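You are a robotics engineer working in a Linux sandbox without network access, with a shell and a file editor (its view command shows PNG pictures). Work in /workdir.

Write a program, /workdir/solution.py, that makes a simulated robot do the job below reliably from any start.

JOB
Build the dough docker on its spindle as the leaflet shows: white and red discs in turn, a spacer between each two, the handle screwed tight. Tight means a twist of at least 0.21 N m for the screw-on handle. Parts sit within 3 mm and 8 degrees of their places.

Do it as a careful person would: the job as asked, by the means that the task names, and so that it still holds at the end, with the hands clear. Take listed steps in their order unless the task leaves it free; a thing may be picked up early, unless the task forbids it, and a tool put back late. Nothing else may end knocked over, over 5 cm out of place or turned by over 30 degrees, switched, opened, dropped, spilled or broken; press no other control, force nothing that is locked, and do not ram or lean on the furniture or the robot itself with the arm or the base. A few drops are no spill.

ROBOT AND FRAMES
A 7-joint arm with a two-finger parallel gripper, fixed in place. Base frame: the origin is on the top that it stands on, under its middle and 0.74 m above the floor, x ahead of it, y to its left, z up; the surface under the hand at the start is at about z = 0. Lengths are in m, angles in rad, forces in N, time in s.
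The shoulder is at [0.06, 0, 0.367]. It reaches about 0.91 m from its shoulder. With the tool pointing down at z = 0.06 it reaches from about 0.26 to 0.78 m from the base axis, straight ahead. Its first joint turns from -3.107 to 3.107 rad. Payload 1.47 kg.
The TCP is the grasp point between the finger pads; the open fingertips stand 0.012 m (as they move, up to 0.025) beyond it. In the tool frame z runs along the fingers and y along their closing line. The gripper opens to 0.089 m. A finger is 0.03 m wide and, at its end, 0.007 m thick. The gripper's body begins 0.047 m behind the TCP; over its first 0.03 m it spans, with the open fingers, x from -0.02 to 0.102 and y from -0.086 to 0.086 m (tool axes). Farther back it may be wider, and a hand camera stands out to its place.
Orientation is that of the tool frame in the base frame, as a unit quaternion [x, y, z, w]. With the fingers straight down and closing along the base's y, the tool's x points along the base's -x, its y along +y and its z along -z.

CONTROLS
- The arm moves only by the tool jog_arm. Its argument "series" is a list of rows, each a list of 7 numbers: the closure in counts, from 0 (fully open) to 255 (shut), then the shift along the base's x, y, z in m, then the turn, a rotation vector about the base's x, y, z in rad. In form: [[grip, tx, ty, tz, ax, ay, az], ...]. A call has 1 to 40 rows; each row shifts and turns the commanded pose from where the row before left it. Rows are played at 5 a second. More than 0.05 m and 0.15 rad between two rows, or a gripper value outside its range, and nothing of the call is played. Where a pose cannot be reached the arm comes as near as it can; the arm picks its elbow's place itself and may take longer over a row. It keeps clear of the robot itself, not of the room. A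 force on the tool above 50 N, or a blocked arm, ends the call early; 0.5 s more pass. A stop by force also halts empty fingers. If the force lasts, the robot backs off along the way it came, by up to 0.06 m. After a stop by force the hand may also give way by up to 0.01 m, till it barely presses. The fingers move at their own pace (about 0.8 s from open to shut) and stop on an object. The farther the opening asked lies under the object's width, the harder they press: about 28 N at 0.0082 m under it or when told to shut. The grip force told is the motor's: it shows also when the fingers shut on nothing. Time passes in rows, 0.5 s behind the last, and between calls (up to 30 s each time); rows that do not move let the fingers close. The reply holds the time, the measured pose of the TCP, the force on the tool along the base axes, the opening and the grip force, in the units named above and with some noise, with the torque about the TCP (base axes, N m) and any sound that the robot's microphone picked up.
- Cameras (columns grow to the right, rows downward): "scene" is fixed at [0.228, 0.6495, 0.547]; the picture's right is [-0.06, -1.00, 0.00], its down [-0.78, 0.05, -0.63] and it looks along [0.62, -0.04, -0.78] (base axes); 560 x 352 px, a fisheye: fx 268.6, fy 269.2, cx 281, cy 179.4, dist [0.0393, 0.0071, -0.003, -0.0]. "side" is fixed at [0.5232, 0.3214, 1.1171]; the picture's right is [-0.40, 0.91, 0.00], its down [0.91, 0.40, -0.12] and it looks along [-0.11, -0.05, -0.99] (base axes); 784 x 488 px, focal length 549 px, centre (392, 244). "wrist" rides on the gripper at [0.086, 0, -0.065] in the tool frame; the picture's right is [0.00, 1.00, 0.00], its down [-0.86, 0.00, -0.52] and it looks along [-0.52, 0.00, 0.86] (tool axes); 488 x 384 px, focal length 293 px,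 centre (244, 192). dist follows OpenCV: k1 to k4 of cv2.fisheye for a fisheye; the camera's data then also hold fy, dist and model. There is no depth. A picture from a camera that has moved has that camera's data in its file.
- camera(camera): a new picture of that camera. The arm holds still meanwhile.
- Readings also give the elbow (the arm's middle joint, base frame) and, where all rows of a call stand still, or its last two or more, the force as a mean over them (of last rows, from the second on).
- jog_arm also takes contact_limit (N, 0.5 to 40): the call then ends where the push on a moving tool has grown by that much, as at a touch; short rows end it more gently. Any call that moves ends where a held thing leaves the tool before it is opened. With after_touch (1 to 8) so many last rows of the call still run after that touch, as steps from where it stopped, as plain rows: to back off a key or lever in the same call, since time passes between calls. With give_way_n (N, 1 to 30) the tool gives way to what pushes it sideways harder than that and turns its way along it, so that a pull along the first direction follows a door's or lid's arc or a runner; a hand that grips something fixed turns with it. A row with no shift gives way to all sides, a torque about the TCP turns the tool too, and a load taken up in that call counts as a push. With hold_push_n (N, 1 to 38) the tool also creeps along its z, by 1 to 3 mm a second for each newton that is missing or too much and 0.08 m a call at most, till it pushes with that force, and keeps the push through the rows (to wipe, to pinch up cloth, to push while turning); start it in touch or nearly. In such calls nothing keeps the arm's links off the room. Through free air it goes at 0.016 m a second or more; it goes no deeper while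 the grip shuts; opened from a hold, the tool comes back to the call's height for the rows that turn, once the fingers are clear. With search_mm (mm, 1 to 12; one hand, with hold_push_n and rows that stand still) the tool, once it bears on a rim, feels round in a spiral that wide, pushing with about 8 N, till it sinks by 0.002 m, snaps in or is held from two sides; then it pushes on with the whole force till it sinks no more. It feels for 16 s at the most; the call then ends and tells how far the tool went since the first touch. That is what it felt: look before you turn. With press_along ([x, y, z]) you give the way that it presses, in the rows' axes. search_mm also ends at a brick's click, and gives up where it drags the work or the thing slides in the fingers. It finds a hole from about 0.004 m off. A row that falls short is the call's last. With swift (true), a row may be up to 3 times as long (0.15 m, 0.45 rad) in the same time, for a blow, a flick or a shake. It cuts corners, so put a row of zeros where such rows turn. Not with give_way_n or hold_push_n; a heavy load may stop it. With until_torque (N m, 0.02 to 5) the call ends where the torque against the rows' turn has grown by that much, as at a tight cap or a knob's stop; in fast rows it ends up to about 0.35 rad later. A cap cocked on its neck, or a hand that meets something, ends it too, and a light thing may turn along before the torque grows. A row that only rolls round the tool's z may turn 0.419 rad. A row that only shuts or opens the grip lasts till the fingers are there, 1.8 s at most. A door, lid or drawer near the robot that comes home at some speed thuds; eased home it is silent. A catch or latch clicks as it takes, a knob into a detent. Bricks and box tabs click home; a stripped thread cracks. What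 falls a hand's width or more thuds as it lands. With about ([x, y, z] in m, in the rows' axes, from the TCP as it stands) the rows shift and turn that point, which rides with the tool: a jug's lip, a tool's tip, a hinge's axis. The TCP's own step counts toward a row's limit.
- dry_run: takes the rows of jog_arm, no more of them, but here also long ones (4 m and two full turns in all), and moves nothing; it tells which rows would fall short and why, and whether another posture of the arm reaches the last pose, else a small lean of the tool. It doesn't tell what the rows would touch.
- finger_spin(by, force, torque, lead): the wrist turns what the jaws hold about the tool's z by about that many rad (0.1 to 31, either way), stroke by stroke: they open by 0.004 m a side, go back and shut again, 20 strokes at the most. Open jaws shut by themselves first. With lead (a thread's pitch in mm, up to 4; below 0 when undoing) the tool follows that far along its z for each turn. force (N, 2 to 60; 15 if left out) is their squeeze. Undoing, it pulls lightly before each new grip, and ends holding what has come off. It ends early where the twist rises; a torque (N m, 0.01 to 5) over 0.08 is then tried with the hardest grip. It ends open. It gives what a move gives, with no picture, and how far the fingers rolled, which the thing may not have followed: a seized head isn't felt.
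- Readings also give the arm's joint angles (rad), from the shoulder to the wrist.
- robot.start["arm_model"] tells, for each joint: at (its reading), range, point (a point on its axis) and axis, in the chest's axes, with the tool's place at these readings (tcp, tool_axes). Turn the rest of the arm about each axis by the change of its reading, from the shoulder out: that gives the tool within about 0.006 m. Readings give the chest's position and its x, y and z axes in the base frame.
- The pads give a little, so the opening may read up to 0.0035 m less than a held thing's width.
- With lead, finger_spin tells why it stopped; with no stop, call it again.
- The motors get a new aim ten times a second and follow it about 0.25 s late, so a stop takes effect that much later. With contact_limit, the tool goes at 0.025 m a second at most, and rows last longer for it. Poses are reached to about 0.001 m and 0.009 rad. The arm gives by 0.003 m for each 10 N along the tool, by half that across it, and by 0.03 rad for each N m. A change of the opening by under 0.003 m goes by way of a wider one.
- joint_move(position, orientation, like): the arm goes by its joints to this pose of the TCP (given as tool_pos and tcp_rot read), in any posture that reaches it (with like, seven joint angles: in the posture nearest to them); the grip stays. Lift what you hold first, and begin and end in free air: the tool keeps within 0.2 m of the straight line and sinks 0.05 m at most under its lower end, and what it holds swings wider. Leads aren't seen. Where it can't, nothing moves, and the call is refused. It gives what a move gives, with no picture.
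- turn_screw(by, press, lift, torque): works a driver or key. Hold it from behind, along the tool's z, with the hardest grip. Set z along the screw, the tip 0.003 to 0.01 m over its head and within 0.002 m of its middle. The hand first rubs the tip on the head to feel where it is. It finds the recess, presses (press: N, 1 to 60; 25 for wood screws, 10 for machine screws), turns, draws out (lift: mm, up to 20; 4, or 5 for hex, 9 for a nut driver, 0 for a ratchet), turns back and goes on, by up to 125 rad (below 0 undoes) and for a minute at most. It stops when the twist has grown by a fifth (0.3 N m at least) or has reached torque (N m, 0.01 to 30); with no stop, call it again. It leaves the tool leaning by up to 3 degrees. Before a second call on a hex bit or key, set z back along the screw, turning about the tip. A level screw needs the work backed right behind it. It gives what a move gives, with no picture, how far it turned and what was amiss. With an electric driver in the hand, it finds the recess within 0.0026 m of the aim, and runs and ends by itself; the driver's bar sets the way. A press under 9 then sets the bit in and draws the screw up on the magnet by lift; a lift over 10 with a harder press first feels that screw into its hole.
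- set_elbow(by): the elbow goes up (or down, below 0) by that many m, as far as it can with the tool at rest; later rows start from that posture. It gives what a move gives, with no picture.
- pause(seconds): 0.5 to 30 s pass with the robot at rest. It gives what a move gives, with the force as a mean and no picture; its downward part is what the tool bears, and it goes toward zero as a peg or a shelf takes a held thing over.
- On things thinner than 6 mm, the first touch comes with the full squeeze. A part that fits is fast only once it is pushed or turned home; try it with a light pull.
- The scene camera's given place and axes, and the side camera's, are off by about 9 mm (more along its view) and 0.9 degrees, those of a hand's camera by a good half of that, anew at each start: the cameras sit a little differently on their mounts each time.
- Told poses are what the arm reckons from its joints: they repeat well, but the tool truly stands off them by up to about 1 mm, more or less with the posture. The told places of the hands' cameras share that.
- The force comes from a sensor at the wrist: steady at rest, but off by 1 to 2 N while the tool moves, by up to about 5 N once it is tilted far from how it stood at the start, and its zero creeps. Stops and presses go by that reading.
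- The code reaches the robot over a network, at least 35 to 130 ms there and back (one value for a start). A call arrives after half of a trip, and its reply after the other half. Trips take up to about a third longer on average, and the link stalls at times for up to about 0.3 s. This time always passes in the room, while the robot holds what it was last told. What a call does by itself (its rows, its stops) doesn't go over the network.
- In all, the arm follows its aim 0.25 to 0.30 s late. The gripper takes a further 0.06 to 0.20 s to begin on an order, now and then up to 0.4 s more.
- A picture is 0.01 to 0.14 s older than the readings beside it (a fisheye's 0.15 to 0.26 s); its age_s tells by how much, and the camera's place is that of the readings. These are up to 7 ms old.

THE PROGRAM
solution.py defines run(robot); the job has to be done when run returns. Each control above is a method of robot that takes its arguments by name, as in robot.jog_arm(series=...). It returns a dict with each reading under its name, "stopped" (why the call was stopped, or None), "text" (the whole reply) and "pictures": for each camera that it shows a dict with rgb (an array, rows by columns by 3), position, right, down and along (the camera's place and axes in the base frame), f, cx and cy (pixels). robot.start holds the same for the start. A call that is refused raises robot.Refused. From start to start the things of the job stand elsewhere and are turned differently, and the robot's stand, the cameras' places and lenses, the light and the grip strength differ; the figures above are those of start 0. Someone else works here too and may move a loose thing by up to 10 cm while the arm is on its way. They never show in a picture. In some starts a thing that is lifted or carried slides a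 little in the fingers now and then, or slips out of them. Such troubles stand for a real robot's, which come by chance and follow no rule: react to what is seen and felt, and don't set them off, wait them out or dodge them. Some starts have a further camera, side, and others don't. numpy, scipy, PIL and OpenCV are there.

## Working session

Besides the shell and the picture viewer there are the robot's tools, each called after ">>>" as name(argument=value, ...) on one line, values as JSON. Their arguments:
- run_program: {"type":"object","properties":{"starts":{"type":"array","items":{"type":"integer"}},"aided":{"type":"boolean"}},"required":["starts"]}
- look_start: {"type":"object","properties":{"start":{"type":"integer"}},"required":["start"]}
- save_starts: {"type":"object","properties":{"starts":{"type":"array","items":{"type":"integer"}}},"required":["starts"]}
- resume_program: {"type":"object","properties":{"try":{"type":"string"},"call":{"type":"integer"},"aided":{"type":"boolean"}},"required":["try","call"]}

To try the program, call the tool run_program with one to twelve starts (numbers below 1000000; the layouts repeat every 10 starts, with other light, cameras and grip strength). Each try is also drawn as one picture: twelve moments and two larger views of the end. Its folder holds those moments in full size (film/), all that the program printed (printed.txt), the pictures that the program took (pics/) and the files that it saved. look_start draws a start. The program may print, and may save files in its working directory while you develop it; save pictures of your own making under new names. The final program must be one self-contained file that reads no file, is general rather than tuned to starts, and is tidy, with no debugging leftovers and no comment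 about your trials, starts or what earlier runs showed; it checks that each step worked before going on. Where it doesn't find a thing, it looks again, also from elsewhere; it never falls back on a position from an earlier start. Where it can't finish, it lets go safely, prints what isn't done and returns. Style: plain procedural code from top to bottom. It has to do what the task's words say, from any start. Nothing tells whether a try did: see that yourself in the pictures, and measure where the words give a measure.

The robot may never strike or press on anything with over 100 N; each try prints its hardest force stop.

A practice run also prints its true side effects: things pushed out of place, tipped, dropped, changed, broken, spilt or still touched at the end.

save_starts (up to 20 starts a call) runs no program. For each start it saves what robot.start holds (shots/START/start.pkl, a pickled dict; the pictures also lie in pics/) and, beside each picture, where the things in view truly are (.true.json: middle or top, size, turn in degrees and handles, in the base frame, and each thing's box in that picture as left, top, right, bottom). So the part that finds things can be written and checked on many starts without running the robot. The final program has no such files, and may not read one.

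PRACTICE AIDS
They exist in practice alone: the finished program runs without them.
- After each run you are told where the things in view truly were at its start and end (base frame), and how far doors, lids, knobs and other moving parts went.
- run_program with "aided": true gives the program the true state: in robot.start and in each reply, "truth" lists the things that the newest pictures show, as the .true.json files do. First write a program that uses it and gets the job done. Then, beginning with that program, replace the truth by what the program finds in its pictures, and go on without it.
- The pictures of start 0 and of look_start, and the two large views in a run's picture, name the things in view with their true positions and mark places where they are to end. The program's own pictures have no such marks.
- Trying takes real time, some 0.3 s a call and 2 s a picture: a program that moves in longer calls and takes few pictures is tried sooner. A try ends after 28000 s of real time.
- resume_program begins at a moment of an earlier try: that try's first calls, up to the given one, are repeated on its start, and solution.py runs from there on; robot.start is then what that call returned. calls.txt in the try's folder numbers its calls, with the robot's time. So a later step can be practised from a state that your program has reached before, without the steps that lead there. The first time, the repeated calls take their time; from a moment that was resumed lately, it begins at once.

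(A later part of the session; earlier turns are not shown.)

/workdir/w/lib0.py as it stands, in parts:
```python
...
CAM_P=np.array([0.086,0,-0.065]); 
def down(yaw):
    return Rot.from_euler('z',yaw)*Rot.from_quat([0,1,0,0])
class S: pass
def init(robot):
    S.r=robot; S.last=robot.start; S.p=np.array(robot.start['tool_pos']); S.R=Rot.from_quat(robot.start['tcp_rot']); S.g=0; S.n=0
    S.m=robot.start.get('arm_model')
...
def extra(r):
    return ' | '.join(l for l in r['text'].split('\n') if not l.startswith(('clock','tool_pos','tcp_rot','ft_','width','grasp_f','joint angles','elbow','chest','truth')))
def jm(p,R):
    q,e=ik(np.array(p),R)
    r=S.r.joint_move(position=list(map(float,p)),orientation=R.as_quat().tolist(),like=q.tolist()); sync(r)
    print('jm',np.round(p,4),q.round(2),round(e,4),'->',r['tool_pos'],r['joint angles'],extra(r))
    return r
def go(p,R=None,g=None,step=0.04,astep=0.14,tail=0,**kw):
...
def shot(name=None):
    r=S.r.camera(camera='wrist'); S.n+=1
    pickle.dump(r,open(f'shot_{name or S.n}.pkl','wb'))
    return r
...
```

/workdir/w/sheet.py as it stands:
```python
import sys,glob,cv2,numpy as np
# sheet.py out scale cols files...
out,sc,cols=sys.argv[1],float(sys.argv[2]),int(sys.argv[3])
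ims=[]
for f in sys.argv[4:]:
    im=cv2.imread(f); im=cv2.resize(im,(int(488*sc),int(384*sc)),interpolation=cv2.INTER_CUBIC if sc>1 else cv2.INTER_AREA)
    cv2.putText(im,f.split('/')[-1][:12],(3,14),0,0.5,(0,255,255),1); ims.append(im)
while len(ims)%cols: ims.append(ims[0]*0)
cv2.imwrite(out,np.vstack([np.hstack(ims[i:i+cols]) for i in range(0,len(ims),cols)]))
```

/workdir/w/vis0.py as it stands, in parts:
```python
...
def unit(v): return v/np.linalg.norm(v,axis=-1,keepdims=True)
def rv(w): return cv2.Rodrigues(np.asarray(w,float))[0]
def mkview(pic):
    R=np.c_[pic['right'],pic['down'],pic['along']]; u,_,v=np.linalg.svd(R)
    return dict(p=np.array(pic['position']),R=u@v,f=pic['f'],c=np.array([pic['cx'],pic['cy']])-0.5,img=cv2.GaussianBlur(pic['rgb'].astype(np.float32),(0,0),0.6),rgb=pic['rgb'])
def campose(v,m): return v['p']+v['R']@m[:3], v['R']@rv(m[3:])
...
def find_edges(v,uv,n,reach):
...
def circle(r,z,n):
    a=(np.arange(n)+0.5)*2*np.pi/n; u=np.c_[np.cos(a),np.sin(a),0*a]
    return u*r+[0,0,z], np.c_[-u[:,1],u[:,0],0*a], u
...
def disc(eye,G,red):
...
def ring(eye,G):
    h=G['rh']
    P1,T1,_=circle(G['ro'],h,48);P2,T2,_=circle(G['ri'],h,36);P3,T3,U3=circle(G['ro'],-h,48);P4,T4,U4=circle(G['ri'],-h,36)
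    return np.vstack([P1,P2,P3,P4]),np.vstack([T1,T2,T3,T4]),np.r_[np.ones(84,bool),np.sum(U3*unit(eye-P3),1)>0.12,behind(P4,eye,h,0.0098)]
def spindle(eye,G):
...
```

View /workdir/w/a.png

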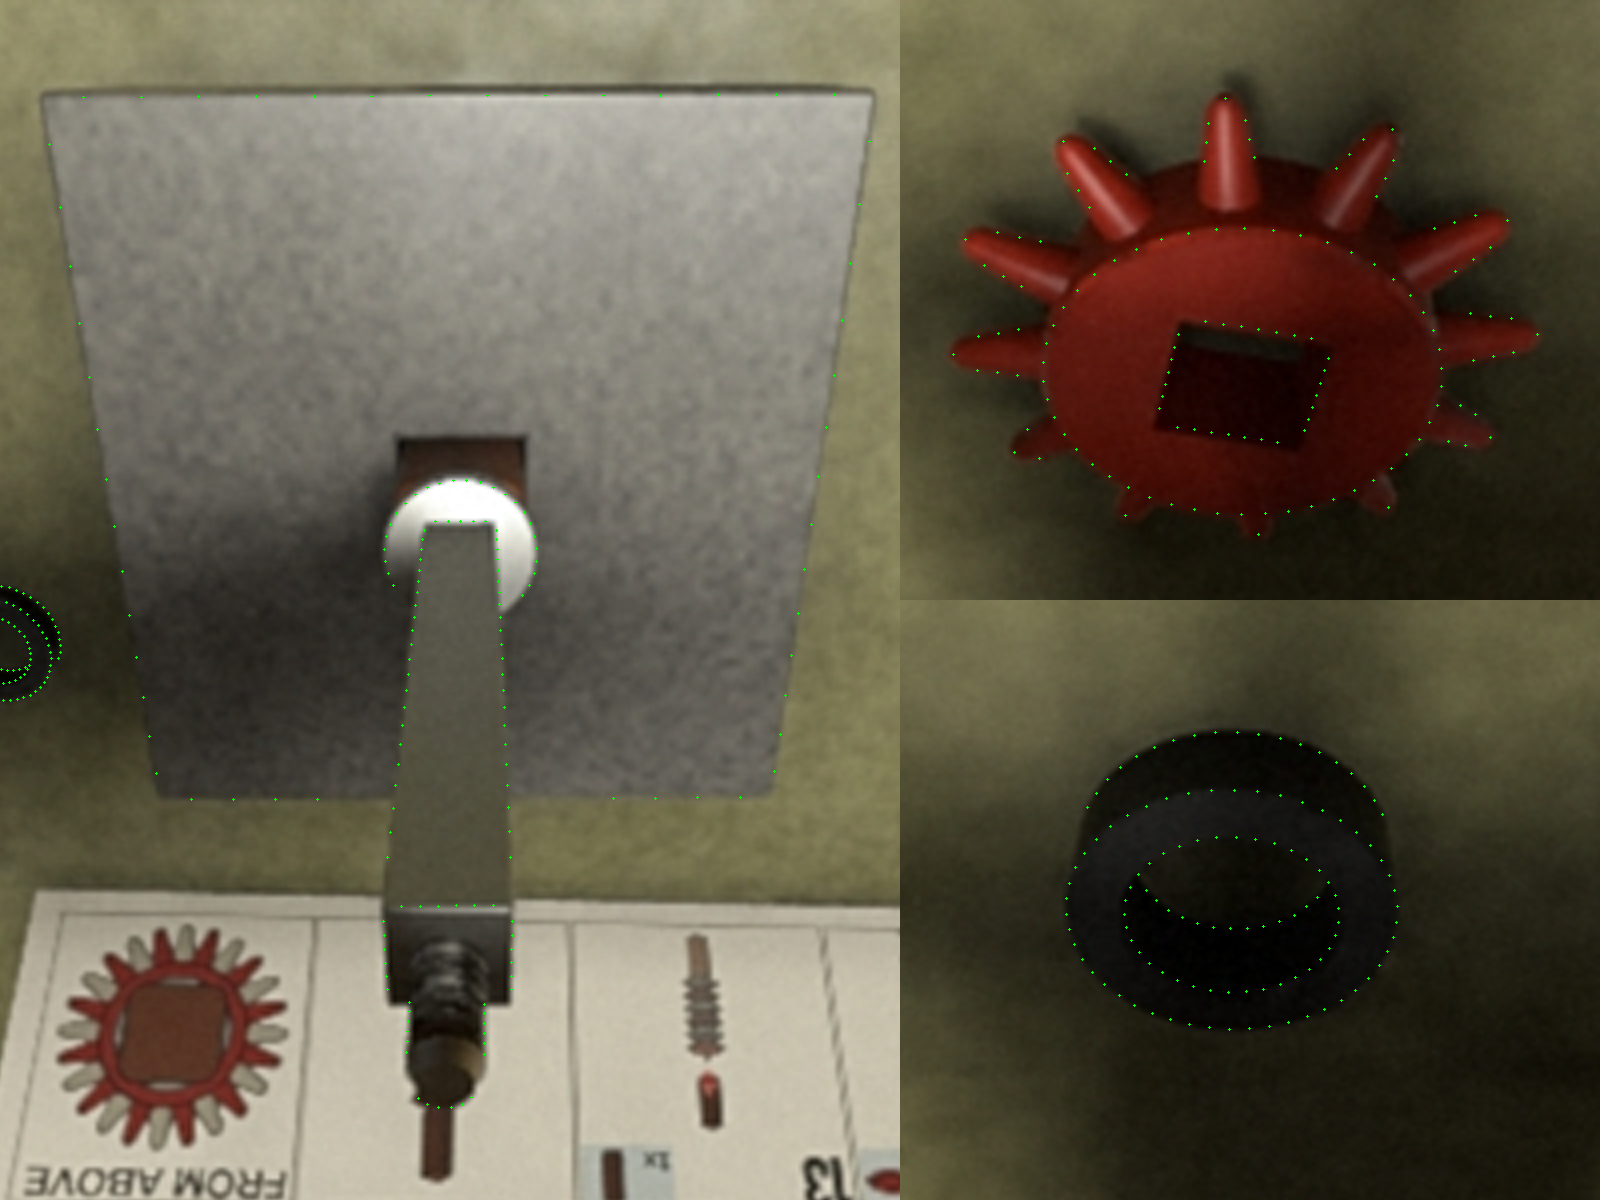

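```bash
cd /workdir; sed -i "s/'tool_pos','tcp_rot','ft_'/'tool_pos','tcp_rot','joints allow','ft_'/" w/lib0.py; cat >> w/lib0.py <<'E'
def pose(yaw,tilt=0):
    # yaw: direction from the TCP to the camera side; tilt>0 brings the camera up
    return down(yaw+np.pi)*Rot.from_euler('y',tilt)
E
cat > w/e2.py <<'E'
def run(robot):
    init(robot)
    print(pose(0,0.5).apply([0,0,1]),pose(0,0.5).apply(CAM_P))
    jm([0.43,-0.13,0.40],pose(0))
    for yaw,tilt,z in [(0,0,0.26),(0,0.45,0.26),(0.8,0.45,0.25),(0.8,0,0.25),(1.57,0,0.25),(1.57,-0.3,0.26),(-0.8,0.3,0.30),(-1.57,0,0.26),(-1.57,0.4,0.34)]:
        go([0.43,-0.13,z],pose(yaw,tilt),tail=2); shot()
    go([0.56,-0.04,0.33],pose(0))
    for xy,yaw,tilt,z in [((0.586,-0.099),0,0,0.14),((0.586,-0.099),0,0.45,0.12),((0.586,-0.099),0,0.45,0.04),((0.586,-0.099),0,0.0,0.03),((0.586,-0.099),1.5,0.0,0.12),((0.586,-0.099),-1.0,0.2,0.12),((0.531,0.01),0,0,0.12),((0.531,0.01),0,0.45,0.04),((0.531,0.01),1.5,0.0,0.04),((0.531,0.01),1.5,0.0,0.12),((0.415,0.021),1.5,0,0.12),((0.415,0.021),1.5,0,0.03),((0.415,0.021),1.5,0.4,0.04),((0.415,0.021),0,0.3,0.04)]:
        go([*xy,z],pose(yaw,tilt),tail=2); shot()
    go([0.415,0.021,0.1],pose(1.5,0))
    for g in [60,90,130,165,255,0]:
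        go(S.p,g=g,tail=4); shot()
    p=S.p.copy()
    for i in range(12):
        go(p+[0.0003*i,0,0],tail=1)
    for i in range(8):
        go(p+[0.0033,0.0003*i,0],tail=1)
    for i in range(4):
        go(S.p,tail=1)
    go([0.38,0.0,0.33],pose(0)); go([0.3,-0.22,0.33],pose(-0.5)); go([0.127,-0.273,0.25],pose(-1.2));shot()
    for yaw,tilt,z in [(-1.2,0,0.12),(-0.2,0,0.11),(0.3,-0.3,0.12)]:
        go([0.127,-0.273,z],pose(yaw,tilt),tail=2); shot()
    robot.camera(camera='side')
E
cat w/lib0.py w/e2.py > solution.py
```

```text
(no output)
```

>>> run_program(starts=[6], aided=true)

```text
start 6: the program ran to its end; ended at 112 s after 96 calls; force stops 0; side effects: none; picture: runs/004_start6/film.png
truly, at the start (base frame, m): pin disc middle [0.531, 0.01, 0.006], turned -154.0 degrees; spacer ring middle [0.415, 0.021, 0.005], turned 156.0 degrees; pin disc middle [0.586, -0.099, 0.006], turned 173.0 degrees; spacer ring middle [0.291, -0.101, 0.005], turned -180.0 degrees; pin disc middle [0.639, -0.195, 0.006], turned -116.0 degrees; spacer ring middle [0.194, 0.05, 0.005], turned -155.0 degrees; pin disc middle [0.636, 0.016, 0.006], turned -117.0 degrees; spacer ring middle [0.299, -0.188, 0.005], turned -169.0 degrees; pin disc middle [0.736, -0.018, 0.006], turned -81.0 degrees; spacer ring middle [0.218, -0.141, 0.005], turned -173.0 degrees; pin disc middle [0.778, -0.27, 0.006], turned -45.0 degrees; screw-on handle middle [0.127, -0.273, 0.039], turned 179.0 degrees; docker spindle middle [0.43, -0.13, 0.12], turned -180.0 degrees; granite holder middle [0.43, -0.13, 0.028], turned -180.0 degrees; leaflet middle [0.5, -0.376, 0.133], turned 178.0 degrees
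truly, at the end (base frame, m): pin disc middle [0.531, 0.01, 0.006], turned -154.0 degrees; spacer ring middle [0.415, 0.021, 0.005], turned 156.0 degrees; pin disc middle [0.586, -0.099, 0.006], turned 173.0 degrees; spacer ring middle [0.291, -0.101, 0.005], turned -180.0 degrees; pin disc middle [0.639, -0.195, 0.006], turned -116.0 degrees; spacer ring middle [0.194, 0.05, 0.005], turned -155.0 degrees; pin disc middle [0.636, 0.016, 0.006], turned -117.0 degrees; spacer ring middle [0.299, -0.188, 0.005], turned -169.0 degrees; pin disc middle [0.736, -0.018, 0.006], turned -81.0 degrees; spacer ring middle [0.218, -0.141, 0.005], turned -173.0 degrees; pin disc middle [0.778, -0.27, 0.006], turned -45.0 degrees; screw-on handle middle [0.127, -0.273, 0.039], turned 179.0 degrees; corn starch tin middle [0.03, -0.47, 0.064], turned 170.0 degrees; docker spindle middle [0.43, -0.13, 0.12], turned 180.0 degrees; granite holder middle [0.43, -0.13, 0.028], turned -180.0 degrees; leaflet middle [0.5, -0.376, 0.133], turned 178.0 degrees
0887 0.2 None 
go [0.418 0.021 0.1  ] -> [0.4163, 0.0209, 0.1006] F [0.5, 0.0, -0.1] T [0.0, 0.05, 0.0] w 0.0887 0.1 None 
go [0.4183 0.021  0.1   ] -> [0.4163, 0.0209, 0.1006] F [0.2, -0.1, 0.1] T [0.01, 0.02, 0.01] w 0.0887 0.1 None 
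go [0.4183 0.021  0.1   ] -> [0.4163, 0.0209, 0.1006] F [0.0, 0.0, -0.1] T [0.0, -0.01, 0.01] w 0.0887 0.1 None mean force: [0.25, -0.02, -0.03]
go [0.4183 0.0213 0.1   ] -> [0.4163, 0.0209, 0.1006] F [0.4, 0.2, -0.1] T [-0.03, 0.04, 0.0] w 0.0887 0.0 None 
go [0.4183 0.0216 0.1   ] -> [0.417, 0.022, 0.1006] F [0.4, 0.1, 0.0] T [-0.02, 0.04, 0.0] w 0.0887 0.1 None 
go [0.4183 0.0219 0.1   ] -> [0.417, 0.0219, 0.1006] F [0.3, -0.1, -0.1] T [0.01, 0.04, 0.0] w 0.0887 0.0 None 
go [0.4183 0.0222 0.1   ] -> [0.417, 0.0219, 0.1006] F [0.0, 0.1, -0.3] T [0.0, -0.01, 0.01] w 0.0887 0.0 None 
go [0.4183 0.0225 0.1   ] -> [0.417, 0.0219, 0.1006] F [0.3, 0.0, 0.1] T [0.01, 0.03, 0.0] w 0.0887 0.1 None 
go [0.4183 0.0228 0.1   ] -> [0.4173, 0.0227, 0.1005] F [0.1, 0.1, 0.2] T [-0.02, 0.0, 0.01] w 0.0887 0.0 None 
go [0.4183 0.0231 0.1   ] -> [0.4173, 0.0226, 0.1005] F [0.3, 0.2, -0.3] T [-0.01, 0.04, 0.01] w 0.0887 0.1 None 
go [0.4183 0.0231 0.1   ] -> [0.4164, 0.0234, 0.1002] F [0.2, 0.0, 0.2] T [0.01, 0.02, 0.0] w 0.0887 0.0 None mean force: [0.21, -0.06, -0.07]
go [0.4183 0.0231 0.1   ] -> [0.4166, 0.0233, 0.1003] F [0.2, 0.1, 0.1] T [0.0, 0.03, 0.01] w 0.0887 0.1 None mean force: [0.31, 0.0, 0.01]
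go [0.4183 0.0231 0.1   ] -> [0.4166, 0.0233, 0.1003] F [0.2, 0.0, 0.0] T [0.01, 0.03, 0.01] w 0.0887 0.1 None mean force: [0.35, -0.02, 0.03]
go [0.4183 0.0231 0.1   ] -> [0.4166, 0.0233, 0.1003] F [0.4, -0.1, 0.1] T [0.02, 0.04, 0.0] w 0.0887 0.1 None mean force: [0.36, -0.04, 0.02]
go [0.38 0.   0.33] -> [0.3783, 0.0005, 0.3308] F [-0.3, -0.3, 0.1] T [0.04, -0.04, -0.01] w 0.0887 0.1 None 
go [ 0.3  -0.22  0.33] -> [0.299, -0.2195, 0.3307] F [0.4, -0.1, 0.0] T [0.02, 0.05, 0.01] w 0.0887 0.0 None 
go [ 0.127 -0.273  0.25 ] -> [0.1258, -0.2728, 0.2507] F [0.1, 0.0, 0.0] T [0.0, 0.0, 0.01] w 0.0887 0.1 None 
go [ 0.127 -0.273  0.12 ] -> [0.1257, -0.2729, 0.1208] F [0.1, 0.3, 0.1] T [-0.03, 0.01, 0.01] w 0.0887 0.0 None mean force: [0.32, -0.22, -0.09]
go [ 0.127 -0.273  0.11 ] -> [0.1258, -0.273, 0.1114] F [0.1, -0.3, 0.1] T [0.06, 0.0, 0.01] w 0.0887 0.0 None mean force: [0.22, -0.02, 0.14]
go [ 0.127 -0.273  0.12 ] -> [0.1259, -0.2733, 0.121] F [0.0, 0.2, -0.1] T [-0.02, -0.01, 0.02] w 0.0887 0.1 None mean force: [-0.14, 0.36, -0.12]
```

```bash
cd /workdir; cut -c1-120 runs/004_start6/printed.txt | head -48;  f=($(ls runs/004_start6/pics/*wrist.png)); python3 w/sheet.py w/a.png 0.85 4 ${f[@]:1:16}; python3 w/sheet.py w/b.png 0.85 4 ${f[@]:18:16}
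```

```text
[ 4.79425539e-01 -5.87126951e-17 -8.77582562e-01] [ 4.43094403e-02 -5.42634143e-18  9.82734628e-02]
jm [ 0.43 -0.13  0.4 ] [-0.34 -0.29 -0.    2.13  0.    1.3  -0.34] 0.0 -> [0.4304, -0.13, 0.3993] [-0.34, -0.293, 0.003,
go [ 0.43 -0.13  0.26] -> [0.4291, -0.1295, 0.2609] F [0.0, 0.1, 0.1] T [-0.02, 0.0, 0.0] w 0.0887 0.0 None mean force: 
go [ 0.43 -0.13  0.26] -> [0.4298, -0.1301, 0.261] F [0.6, -0.1, -0.1] T [0.01, 0.07, 0.01] w 0.0887 0.0 None mean force
go [ 0.43 -0.13  0.25] -> [0.4294, -0.1297, 0.2508] F [0.4, -0.4, 0.2] T [0.04, 0.07, 0.02] w 0.0887 0.0 None mean force
go [ 0.43 -0.13  0.25] -> [0.4294, -0.1301, 0.2506] F [0.0, -0.2, 0.0] T [0.02, -0.01, 0.0] w 0.0887 0.0 None mean force
go [ 0.43 -0.13  0.25] -> [0.4293, -0.1302, 0.2504] F [0.2, 0.2, -0.1] T [-0.02, 0.02, 0.0] w 0.0887 0.0 None mean force
go [ 0.43 -0.13  0.26] -> [0.4299, -0.1299, 0.2607] F [0.2, 0.2, 0.0] T [-0.03, 0.03, -0.02] w 0.0887 0.1 None mean forc
go [ 0.43 -0.13  0.3 ] -> [0.4296, -0.1296, 0.3] F [0.5, -0.1, 0.0] T [0.01, 0.06, -0.02] w 0.0887 0.1 None mean force: 
go [ 0.43 -0.13  0.26] -> [0.4293, -0.1301, 0.2601] F [0.1, 0.2, 0.1] T [-0.02, 0.0, -0.01] w 0.0887 0.1 None mean force
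go [ 0.43 -0.13  0.34] -> [0.4297, -0.13, 0.3404] F [0.3, 0.3, -0.2] T [-0.05, 0.03, -0.01] w 0.0887 0.1 None mean force
go [ 0.56 -0.04  0.33] -> [0.5595, -0.0404, 0.33] F [0.1, 0.3, 0.0] T [-0.05, 0.01, 0.0] w 0.0887 0.1 None 
go [ 0.586 -0.099  0.14 ] -> [0.5853, -0.0988, 0.1403] F [-0.1, 0.1, 0.1] T [-0.03, -0.01, 0.0] w 0.0887 0.0 None mean f
go [ 0.586 -0.099  0.12 ] -> [0.5849, -0.0991, 0.1199] F [0.5, -0.3, 0.1] T [0.04, 0.09, 0.02] w 0.0887 0.0 None mean fo
go [ 0.586 -0.099  0.04 ] -> [0.5846, -0.0989, 0.0402] F [0.6, -0.3, 0.0] T [0.04, 0.08, 0.01] w 0.0887 0.0 None mean fo
go [ 0.586 -0.099  0.03 ] -> [0.5851, -0.0992, 0.0307] F [0.2, -0.1, 0.0] T [0.01, 0.03, 0.0] w 0.0887 0.0 None mean for
go [ 0.586 -0.099  0.12 ] -> [0.5852, -0.0986, 0.1207] F [0.3, 0.0, 0.6] T [0.0, 0.03, -0.01] w 0.0887 0.0 None mean for
go [ 0.586 -0.099  0.12 ] -> [0.5849, -0.0986, 0.1205] F [0.3, -0.1, -0.1] T [0.02, 0.04, 0.0] w 0.0887 0.1 None mean fo
go [0.531 0.01  0.12 ] -> [0.5295, 0.0099, 0.1208] F [0.2, 0.1, 0.0] T [-0.01, 0.02, 0.0] w 0.0887 0.0 None mean force: 
go [0.531 0.01  0.04 ] -> [0.5306, 0.0103, 0.0404] F [0.8, -0.3, 0.3] T [0.02, 0.12, 0.01] w 0.0887 0.0 None mean force:
go [0.531 0.01  0.04 ] -> [0.5302, 0.0092, 0.0409] F [0.0, -0.1, 0.2] T [0.01, 0.0, 0.0] w 0.0887 0.0 None mean force: [
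go [0.531 0.01  0.12 ] -> [0.5297, 0.0102, 0.1203] F [0.1, -0.1, 0.1] T [0.01, 0.0, 0.0] w 0.0887 0.1 None mean force: [
go [0.415 0.021 0.12 ] -> [0.4136, 0.0204, 0.1203] F [-0.1, -0.3, -0.1] T [0.05, -0.02, 0.0] w 0.0887 0.1 None mean forc
go [0.415 0.021 0.03 ] -> [0.4135, 0.0209, 0.0304] F [0.1, -0.1, -0.1] T [0.01, 0.0, 0.0] w 0.0887 0.0 None mean force: 
go [0.415 0.021 0.04 ] -> [0.4138, 0.021, 0.0409] F [0.5, -0.3, -0.1] T [0.06, 0.07, 0.02] w 0.0887 0.0 None mean force:
go [0.415 0.021 0.04 ] -> [0.4133, 0.021, 0.0407] F [0.6, -0.3, 0.2] T [0.04, 0.09, 0.01] w 0.0887 0.1 None mean force: 
go [0.415 0.021 0.1  ] -> [0.4133, 0.0212, 0.101] F [0.1, -0.2, 0.2] T [0.04, 0.01, 0.0] w 0.0887 0.1 None 
go [0.415 0.021 0.1  ] -> [0.4135, 0.0212, 0.101] F [0.4, -0.1, 0.2] T [0.01, 0.05, 0.0] w 0.0679 0.0 None mean force: [
go [0.415 0.021 0.1  ] -> [0.4135, 0.0213, 0.1009] F [0.3, -0.2, 0.1] T [0.02, 0.04, 0.0] w 0.058 0.1 None mean force: [
go [0.415 0.021 0.1  ] -> [0.4135, 0.0213, 0.1009] F [0.3, -0.2, 0.0] T [0.04, 0.03, 0.01] w 0.044 0.0 None mean force: 
go [0.415 0.021 0.1  ] -> [0.4134, 0.0213, 0.1008] F [0.3, 0.0, 0.0] T [0.0, 0.04, 0.01] w 0.0307 0.0 None mean force: [
go [0.415 0.021 0.1  ] -> [0.4134, 0.0213, 0.1008] F [0.0, -0.3, 0.0] T [0.04, 0.01, 0.01] w 0.0 22.5 None mean force: [
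go [0.415 0.021 0.1  ] -> [0.4134, 0.0213, 0.1007] F [0.1, -0.3, 0.1] T [0.05, 0.01, 0.01] w 0.0887 0.1 None mean force:
go [0.415 0.021 0.1  ] -> [0.4134, 0.0213, 0.1007] F [0.3, -0.3, 0.2] T [0.04, 0.03, 0.01] w 0.0887 0.0 None mean force:
go [0.4153 0.021  0.1   ] -> [0.4142, 0.0206, 0.1006] F [0.1, 0.0, 0.1] T [0.01, 0.0, 0.0] w 0.0887 0.1 None 
go [0.4156 0.021  0.1   ] -> [0.4142, 0.0206, 0.1006] F [0.5, -0.1, 0.1] T [0.03, 0.07, 0.01] w 0.0887 0.0 None 
go [0.4159 0.021  0.1   ] -> [0.4142, 0.0206, 0.1007] F [0.1, -0.2, 0.1] T [0.03, 0.01, 0.0] w 0.0887 0.0 None 
go [0.4162 0.021  0.1   ] -> [0.4147, 0.0217, 0.1005] F [0.0, -0.6, -0.2] T [0.1, 0.0, 0.01] w 0.0887 0.0 None 
go [0.4165 0.021  0.1   ] -> [0.4158, 0.0209, 0.1007] F [0.1, 0.1, 0.1] T [-0.01, 0.01, 0.01] w 0.0887 0.1 None 
go [0.4168 0.021  0.1   ] -> [0.4156, 0.021, 0.1006] F [0.1, 0.1, 0.2] T [0.0, 0.01, 0.0] w 0.0887 0.0 None 
go [0.4171 0.021  0.1   ] -> [0.4157, 0.021, 0.1006] F [0.1, -0.2, 0.1] T [0.04, 0.0, 0.0] w 0.0887 0.0 None 
go [0.4174 0.021  0.1   ] -> [0.4157, 0.021, 0.1006] F [0.1, -0.2, 0.0] T [0.04, 0.01, 0.0] w 0.0887 0.1 None 
go [0.4177 0.021  0.1   ] -> [0.4163, 0.0212, 0.1004] F [0.5, 0.0, -0.3] T [0.01, 0.08, 0.01] w 0.0887 0.2 None 
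go [0.418 0.021 0.1  ] -> [0.4163, 0.0209, 0.1006] F [0.5, 0.0, -0.1] T [0.0, 0.05, 0.0] w 0.0887 0.1 None 
go [0.4183 0.021  0.1   ] -> [0.4163, 0.0209, 0.1006] F [0.2, -0.1, 0.1] T [0.01, 0.02, 0.01] w 0.0887 0.1 None 
go [0.4183 0.021  0.1   ] -> [0.4163, 0.0209, 0.1006] F [0.0, 0.0, -0.1] T [0.0, -0.01, 0.01] w 0.0887 0.1 None mean for
go [0.4183 0.0213 0.1   ] -> [0.4163, 0.0209, 0.1006] F [0.4, 0.2, -0.1] T [-0.03, 0.04, 0.0] w 0.0887 0.0 None 
go [0.4183 0.0216 0.1   ] -> [0.417, 0.022, 0.1006] F [0.4, 0.1, 0.0] T [-0.02, 0.04, 0.0] w 0.0887 0.1 None 
```

View /workdir/w/a.png

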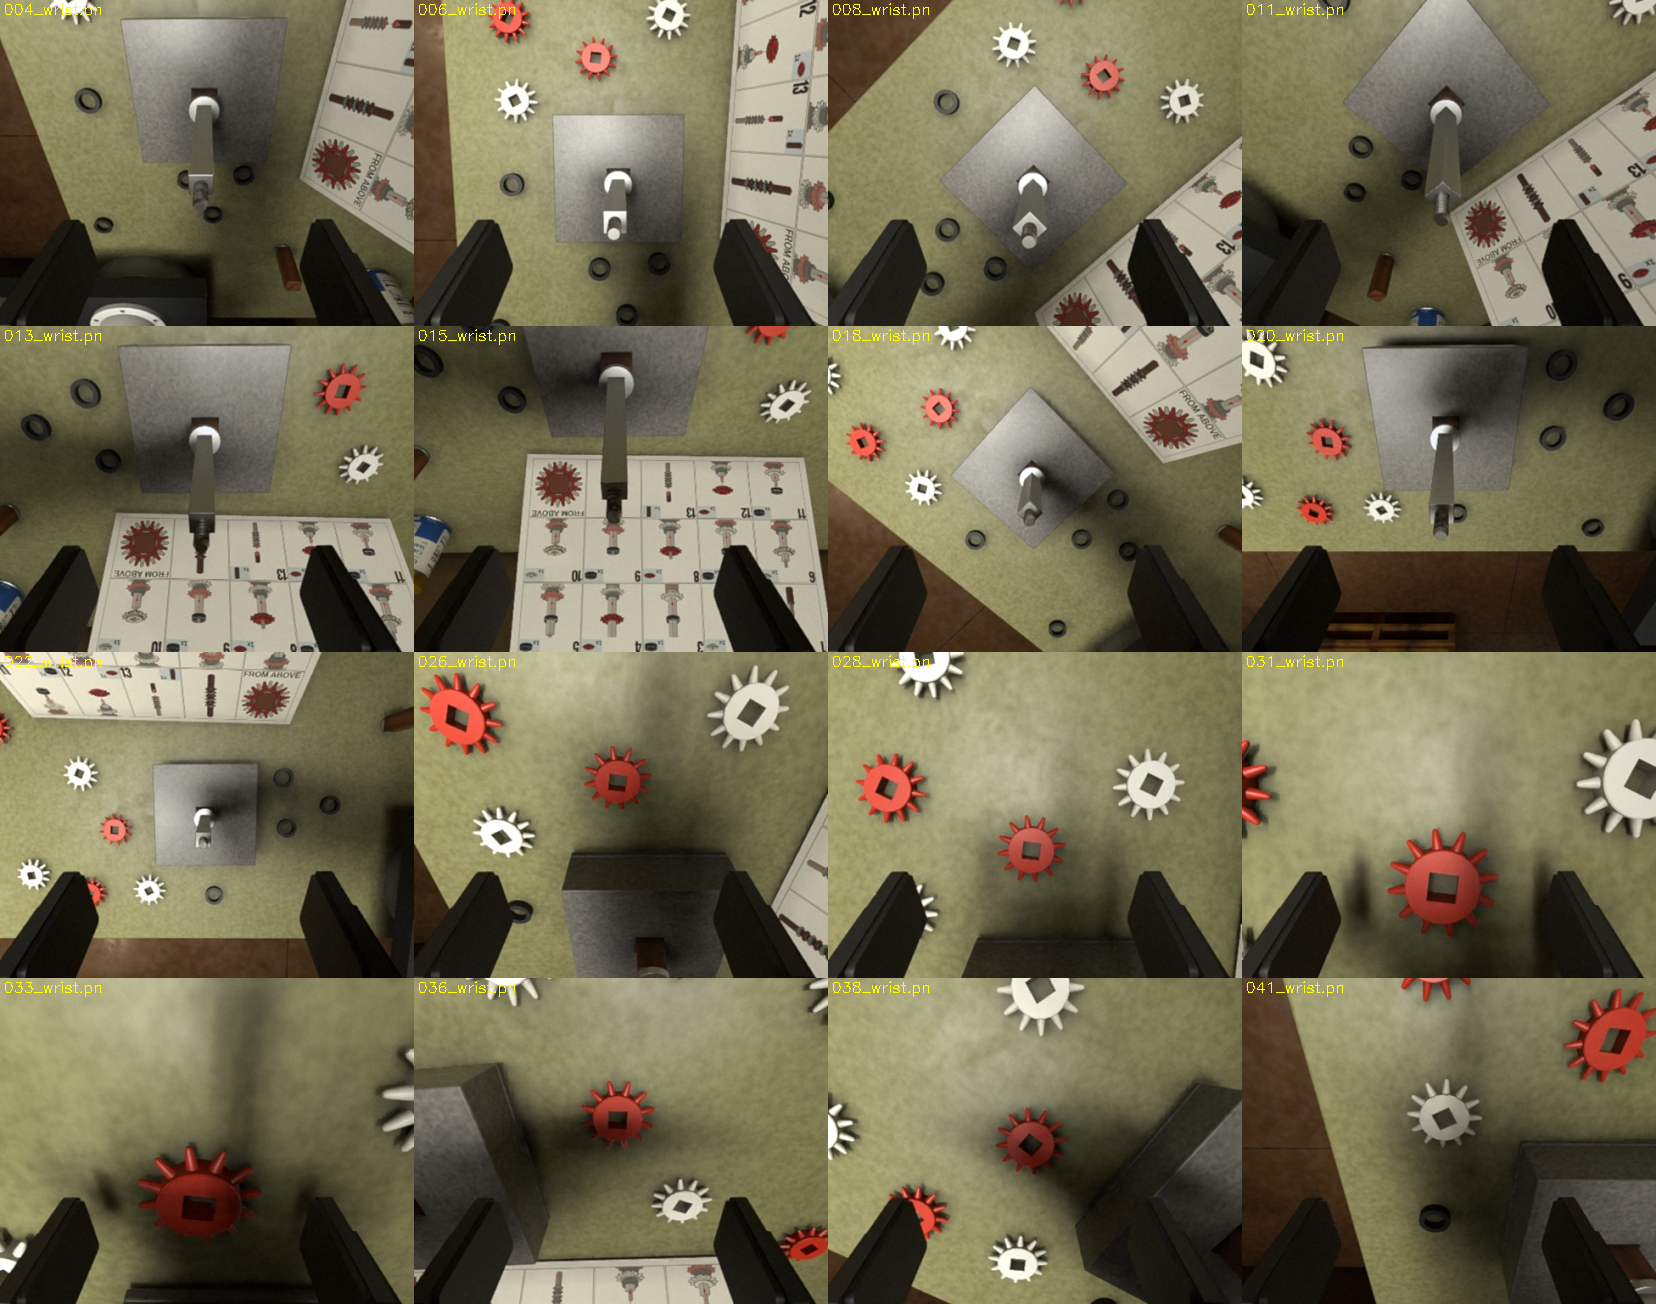

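View /workdir/w/b.png

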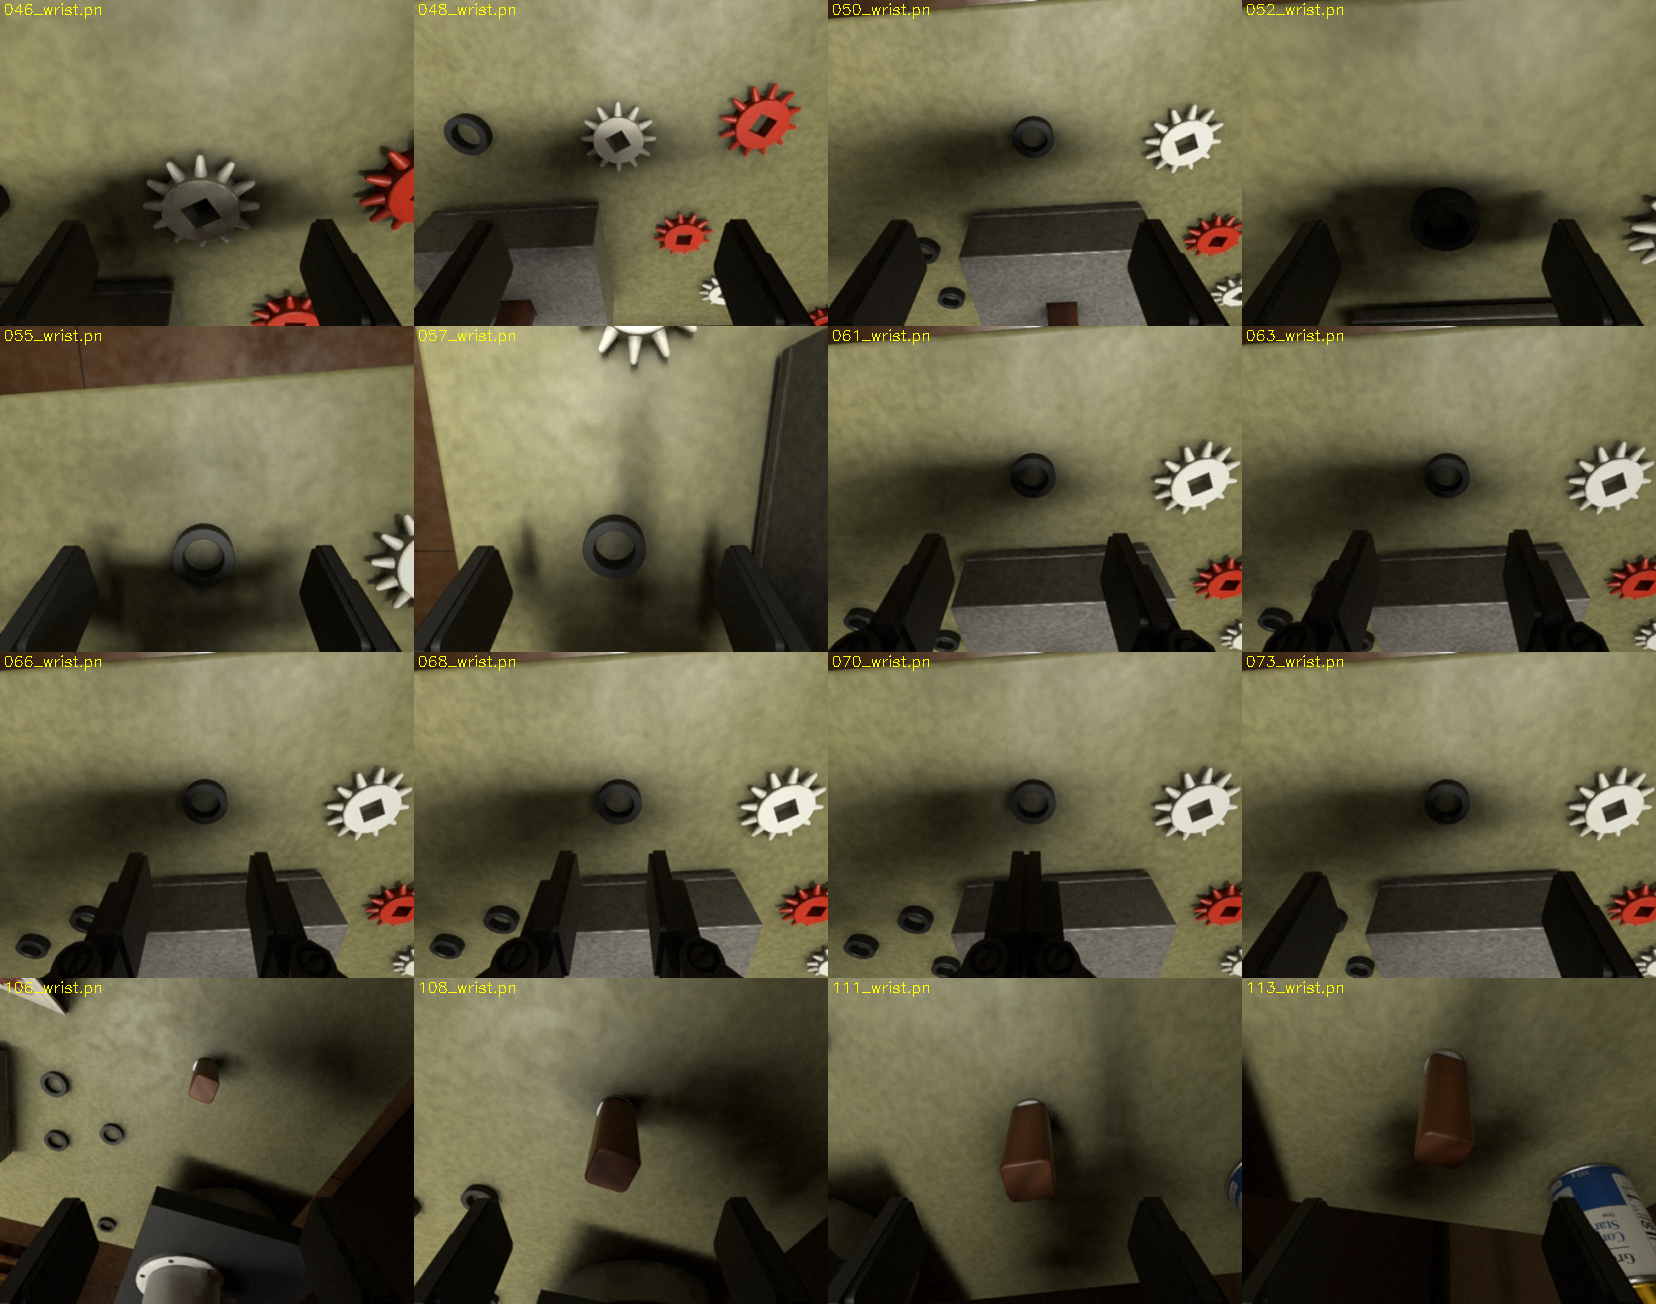

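```bash
cd /workdir; cat >> w/vis0.py <<'E'
def rounded(h,rc,n):
    # outline of a rounded square by normal direction
    P=[];U=[]
    for k in range(4):
        R=rv([0,0,k*np.pi/2])
        for s in np.linspace(-1,1,n): P.append(R@[h,s*(h-rc)*0.9,0]);U.append(R@[1,0,0])
        for a in (0.4,0.785,1.17):
            u=np.array([np.cos(a),np.sin(a),0]); P.append(R@([h-rc,h-rc,0]+rc*u));U.append(R@u)
    return np.array(P),np.array(U)
def handle(eye,G):
    p,u=rounded(G['hw'],G['hrc'],6); P=[p+[0,0,G['ht']]];T=[np.c_[-u[:,1],u[:,0],u[:,2]]];V=[u@unit(eye*[1,1,0])<0.2]
    a=np.arctan2(eye[1],eye[0]); d=np.hypot(eye[0],eye[1]); z=np.linspace(0.012,0.07,16)
    for s in (-1,1):
        b=a+s*np.arccos(min(0.014/d,1)); u=np.array([np.cos(b),np.sin(b),0]); c=np.sign(u)*(G['hw']-G['hrc'])+G['hrc']*u
        P.append(c+z[:,None]*[0,0,1]);T.append(np.tile([0,0,1.],(16,1)));V.append(np.ones(16,bool))
    p,t,u=circle(G['fl'],G['fz'],36); P.append(p);T.append(t);V.append(u@unit(eye*[1,1,0])>0.3)
    return np.vstack(P),np.vstack(T),np.concatenate(V)
E
cat > w/ba0.py <<'E'
import sys; sys.path.insert(0,'w')
import vis0
from vis0 import *
def proj(v,m,P):
    p,R=campose(v,m[:6]); q=(P-p)@R; q=q[...,:2]/q[...,2:]
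    return v['c']+v['f']*(1+m[6])*q*(1+m[7]*np.sum(q*q,-1,keepdims=True))
G=dict(hub=0.019,dh=0.0055,hole=0.0072,pin=0.002,taper=0.15,tip=0.029,ro=0.016,ri=0.0103,rh=0.0045,sh=0.007,zs=0.208,zc=0.088,col=0.015,hold=0.077,zh=0.056,stud=0.004,st=0.003,zt=0.227,hw=0.012,hrc=0.004,ht=0.077,fl=0.015,fz=0.002)
idx=list(range(1,24))+[30,31,32,33]
S=[pickle.load(open(f'runs/004_start6/shot_{i}.pkl','rb')) for i in idx]
V=[mkview(s['pictures']['wrist']) for s in S]
O=[]
for t in pickle.load(open(f'runs/003_start6/shot_8.pkl','rb'))['truth']:
    k={'pin disc':'red' if t['size'][0]<0.0575 else 'white','spacer ring':'ring','docker spindle':'spindle','screw-on handle':'handle'}.get(t['name'])
    if k: O.append([k,np.r_[t['centre'][:2],0 if k in('spindle','handle') else t['centre'][2],np.radians(t['yaw'])]])
def model(k,x,v,m,G):
    R=rv([0,0,x[3]]); eye=(campose(v,m[:6])[0]-x[:3])@R
    P,T,vis=disc(eye,G,k=='red') if k in('red','white') else ring(eye,G) if k=='ring' else spindle(eye,G) if k=='spindle' else handle(eye,G)
    return P@R.T+x[:3],T@R.T,vis
def pn(k,x,v,m,G):
    P,T,vis=model(k,x,v,m,G); uv=proj(v,m,P); t=unit(proj(v,m,P+1e-4*T)-uv)
    return uv,np.c_[-t[:,1],t[:,0]],vis
m=np.array([4.24,0.38,4.72,0.72,-3.32,6.71,0,0])/1000
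pairs=[]
for i,v in enumerate(V):
    for j,(k,x) in enumerate(O):
        uv=proj(v,m,x[:3]+[0,0,0.1*(k=='spindle')]); d=(x[:3]-v['p'])@v['R'][:,2]
        if d>0 and 25<uv[0]<463 and 20<uv[1]<(240 if abs(uv[0]-244)>90 else 330) and not (k=='spindle' and i>8) and (d<0.25 or k=='spindle' or (k in('red','white') and d<0.38)) and (k=='handle')==(i>=23): pairs.append((i,j))
used=sorted({j for i,j in pairs}); O=[O[j] for j in used]; pairs=[(i,used.index(j)) for i,j in pairs]
print(len(pairs))
keys=['hub','hole','pin','tip','ro','ri','rh','sh','zs','zc','col','hold','zh','stud','zt','dh','hw','hrc','ht','fl','fz']
for it,reach in enumerate([4,3,2,2,1.5]):
    M=[]
    for i,j in pairs:
        uv,n,vis=pn(*O[j],V[i],m,G); e,w=find_edges(V[i],uv,n,reach); M.append((e,n,w*vis))
    def unpack(z):
        g=dict(G); g.update(zip(keys,z[8:8+len(keys)])); return z[:8],g,z[8+len(keys):].reshape(-1,4)
    z0=np.r_[m,[G[k] for k in keys],np.concatenate([x for k,x in O])]
    def res(z,split=False):
        m,g,X=unpack(z); r=[]
        for (i,j),(e,n,w) in zip(pairs,M):
            P,_,_=model(O[j][0],X[j],V[i],m,g); r.append((np.sum((proj(V[i],m,P)-e)*n,1)*w)[w>0])
        if split: return r
        r.append((X[:,2]-[{'ring':0.005,'spindle':0,'handle':0}.get(k,0.006) for k,x in O])/0.0005); r.append((z-z0)*3)
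        return np.concatenate(r)
    z=z0.copy()
    for k in range(2):
        r=res(z); J=np.array([(res(z+1e-6*e)-r)/1e-6 for e in np.eye(len(z))]).T
        w=1/(1+(r/0.5)**2); z=z-np.linalg.solve(J.T@(J*w[:,None]),J.T@(w*r))
    m,G,X=unpack(z)
    for o,x in zip(O,X): o[1]=x
    print(reach,np.median(abs(res(z))).round(3),(m*1000).round(2))
print({k:round(float(G[k])*1000,2) for k in keys})
for k,x in O: print(k,(x[:3]*1000).round(1),np.degrees(x[3]).round(1))
print([(p,round(float(np.median(abs(r))),2)) for p,r in zip(pairs,res(z,True))])
ims=[]
for i,v in enumerate(V):
    im=cv2.resize(v['rgb'][:,:,::-1],None,fx=4,fy=4,interpolation=cv2.INTER_CUBIC)
    for a,j in pairs:
        if a==i:
            uv,n,vis=pn(*O[j],v,m,G)
            for p in uv[vis]: cv2.circle(im,tuple(((p+0.5)*4-0.5).round().astype(int).tolist()),1,(0,255,0),-1)
    ims.append(im)
cv2.imwrite('w/a.png',np.vstack([np.hstack([ims[i][y:y+700,750:1150] for i,y in [(1,650),(2,650),(3,450),(7,450)]]),np.hstack([ims[i][y:y+700,750:1150] for i,y in [(24,450),(25,450),(26,300),(21,800)]])]))
E
time python3 w/ba0.py
```

```text
51
4 0.335 [ 3.9   0.51  5.28  1.24 -2.54  4.07 -0.95 -1.72]
3 0.289 [ 3.82  0.59  5.44  1.22 -2.35  3.2  -2.09 -1.13]
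2 0.275 [ 3.79  0.6   5.47  1.13 -2.25  2.95 -2.5  -0.72]
2 0.274 [ 3.79  0.59  5.49  1.1  -2.21  2.86 -2.64 -0.6 ]
1.5 0.265 [ 3.78  0.59  5.49  1.07 -2.18  2.81 -2.7  -0.43]
{'hub': 18.81, 'hole': 7.14, 'pin': 1.92, 'tip': 28.93, 'ro': 15.66, 'ri': 10.55, 'rh': 4.87, 'sh': 6.81, 'zs': 208.24, 'zc': 88.32, 'col': 14.89, 'hold': 77.0, 'zh': 55.73, 'stud': 3.93, 'zt': 226.71, 'dh': 5.3, 'hw': 12.33, 'hrc': 3.6, 'ht': 75.65, 'fl': 15.28, 'fz': 5.19}
white [529.7   9.7   6.3] -153.8
ring [414.5  20.7   5.3] 155.6
red [585.1 -99.7   6.1] 173.2
white [ 638.7 -195.2    6.2] -115.4
red [635.3  15.3   6.1] -116.4
handle [ 126.6 -273.5    0. ] 175.5
spindle [ 429.3 -130.4   -0. ] -180.0
[((0, 6), 0.29), ((1, 0), 0.13), ((1, 2), 0.26), ((1, 4), 0.31), ((1, 6), 0.39), ((2, 0), 0.25), ((2, 2), 0.31), ((2, 3), 0.11), ((2, 6), 0.24), ((3, 6), 0.37), ((4, 2), 0.38), ((4, 3), 0.14), ((4, 6), 0.28), ((5, 3), 0.21), ((5, 6), 0.36), ((6, 2), 0.26), ((6, 4), 0.3), ((6, 6), 0.31), ((7, 2), 0.42), ((7, 6), 0.31), ((8, 6), 0.38), ((9, 0), 0.21), ((9, 2), 0.24), ((9, 3), 0.23), ((9, 4), 0.25), ((10, 2), 0.19), ((10, 3), 0.17), ((10, 4), 0.23), ((11, 2), 0.35), ((11, 3), 0.38), ((12, 2), 0.54), ((13, 2), 0.31), ((13, 3), 0.17), ((14, 2), 0.25), ((15, 0), 0.28), ((15, 2), 0.4), ((16, 0), 0.23), ((16, 4), 0.44), ((17, 0), 0.46), ((18, 0), 0.28), ((18, 1), 0.3), ((18, 2), 0.38), ((18, 4), 0.29), ((19, 0), 0.16), ((19, 1), 0.23), ((20, 1), 0.31), ((21, 1), 0.31), ((22, 1), 0.2), ((24, 5), 0.22), ((25, 5), 0.28), ((26, 5), 0.21)]
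real	0m12.642s
user	0m13.525s
sys	0m0.378s
```

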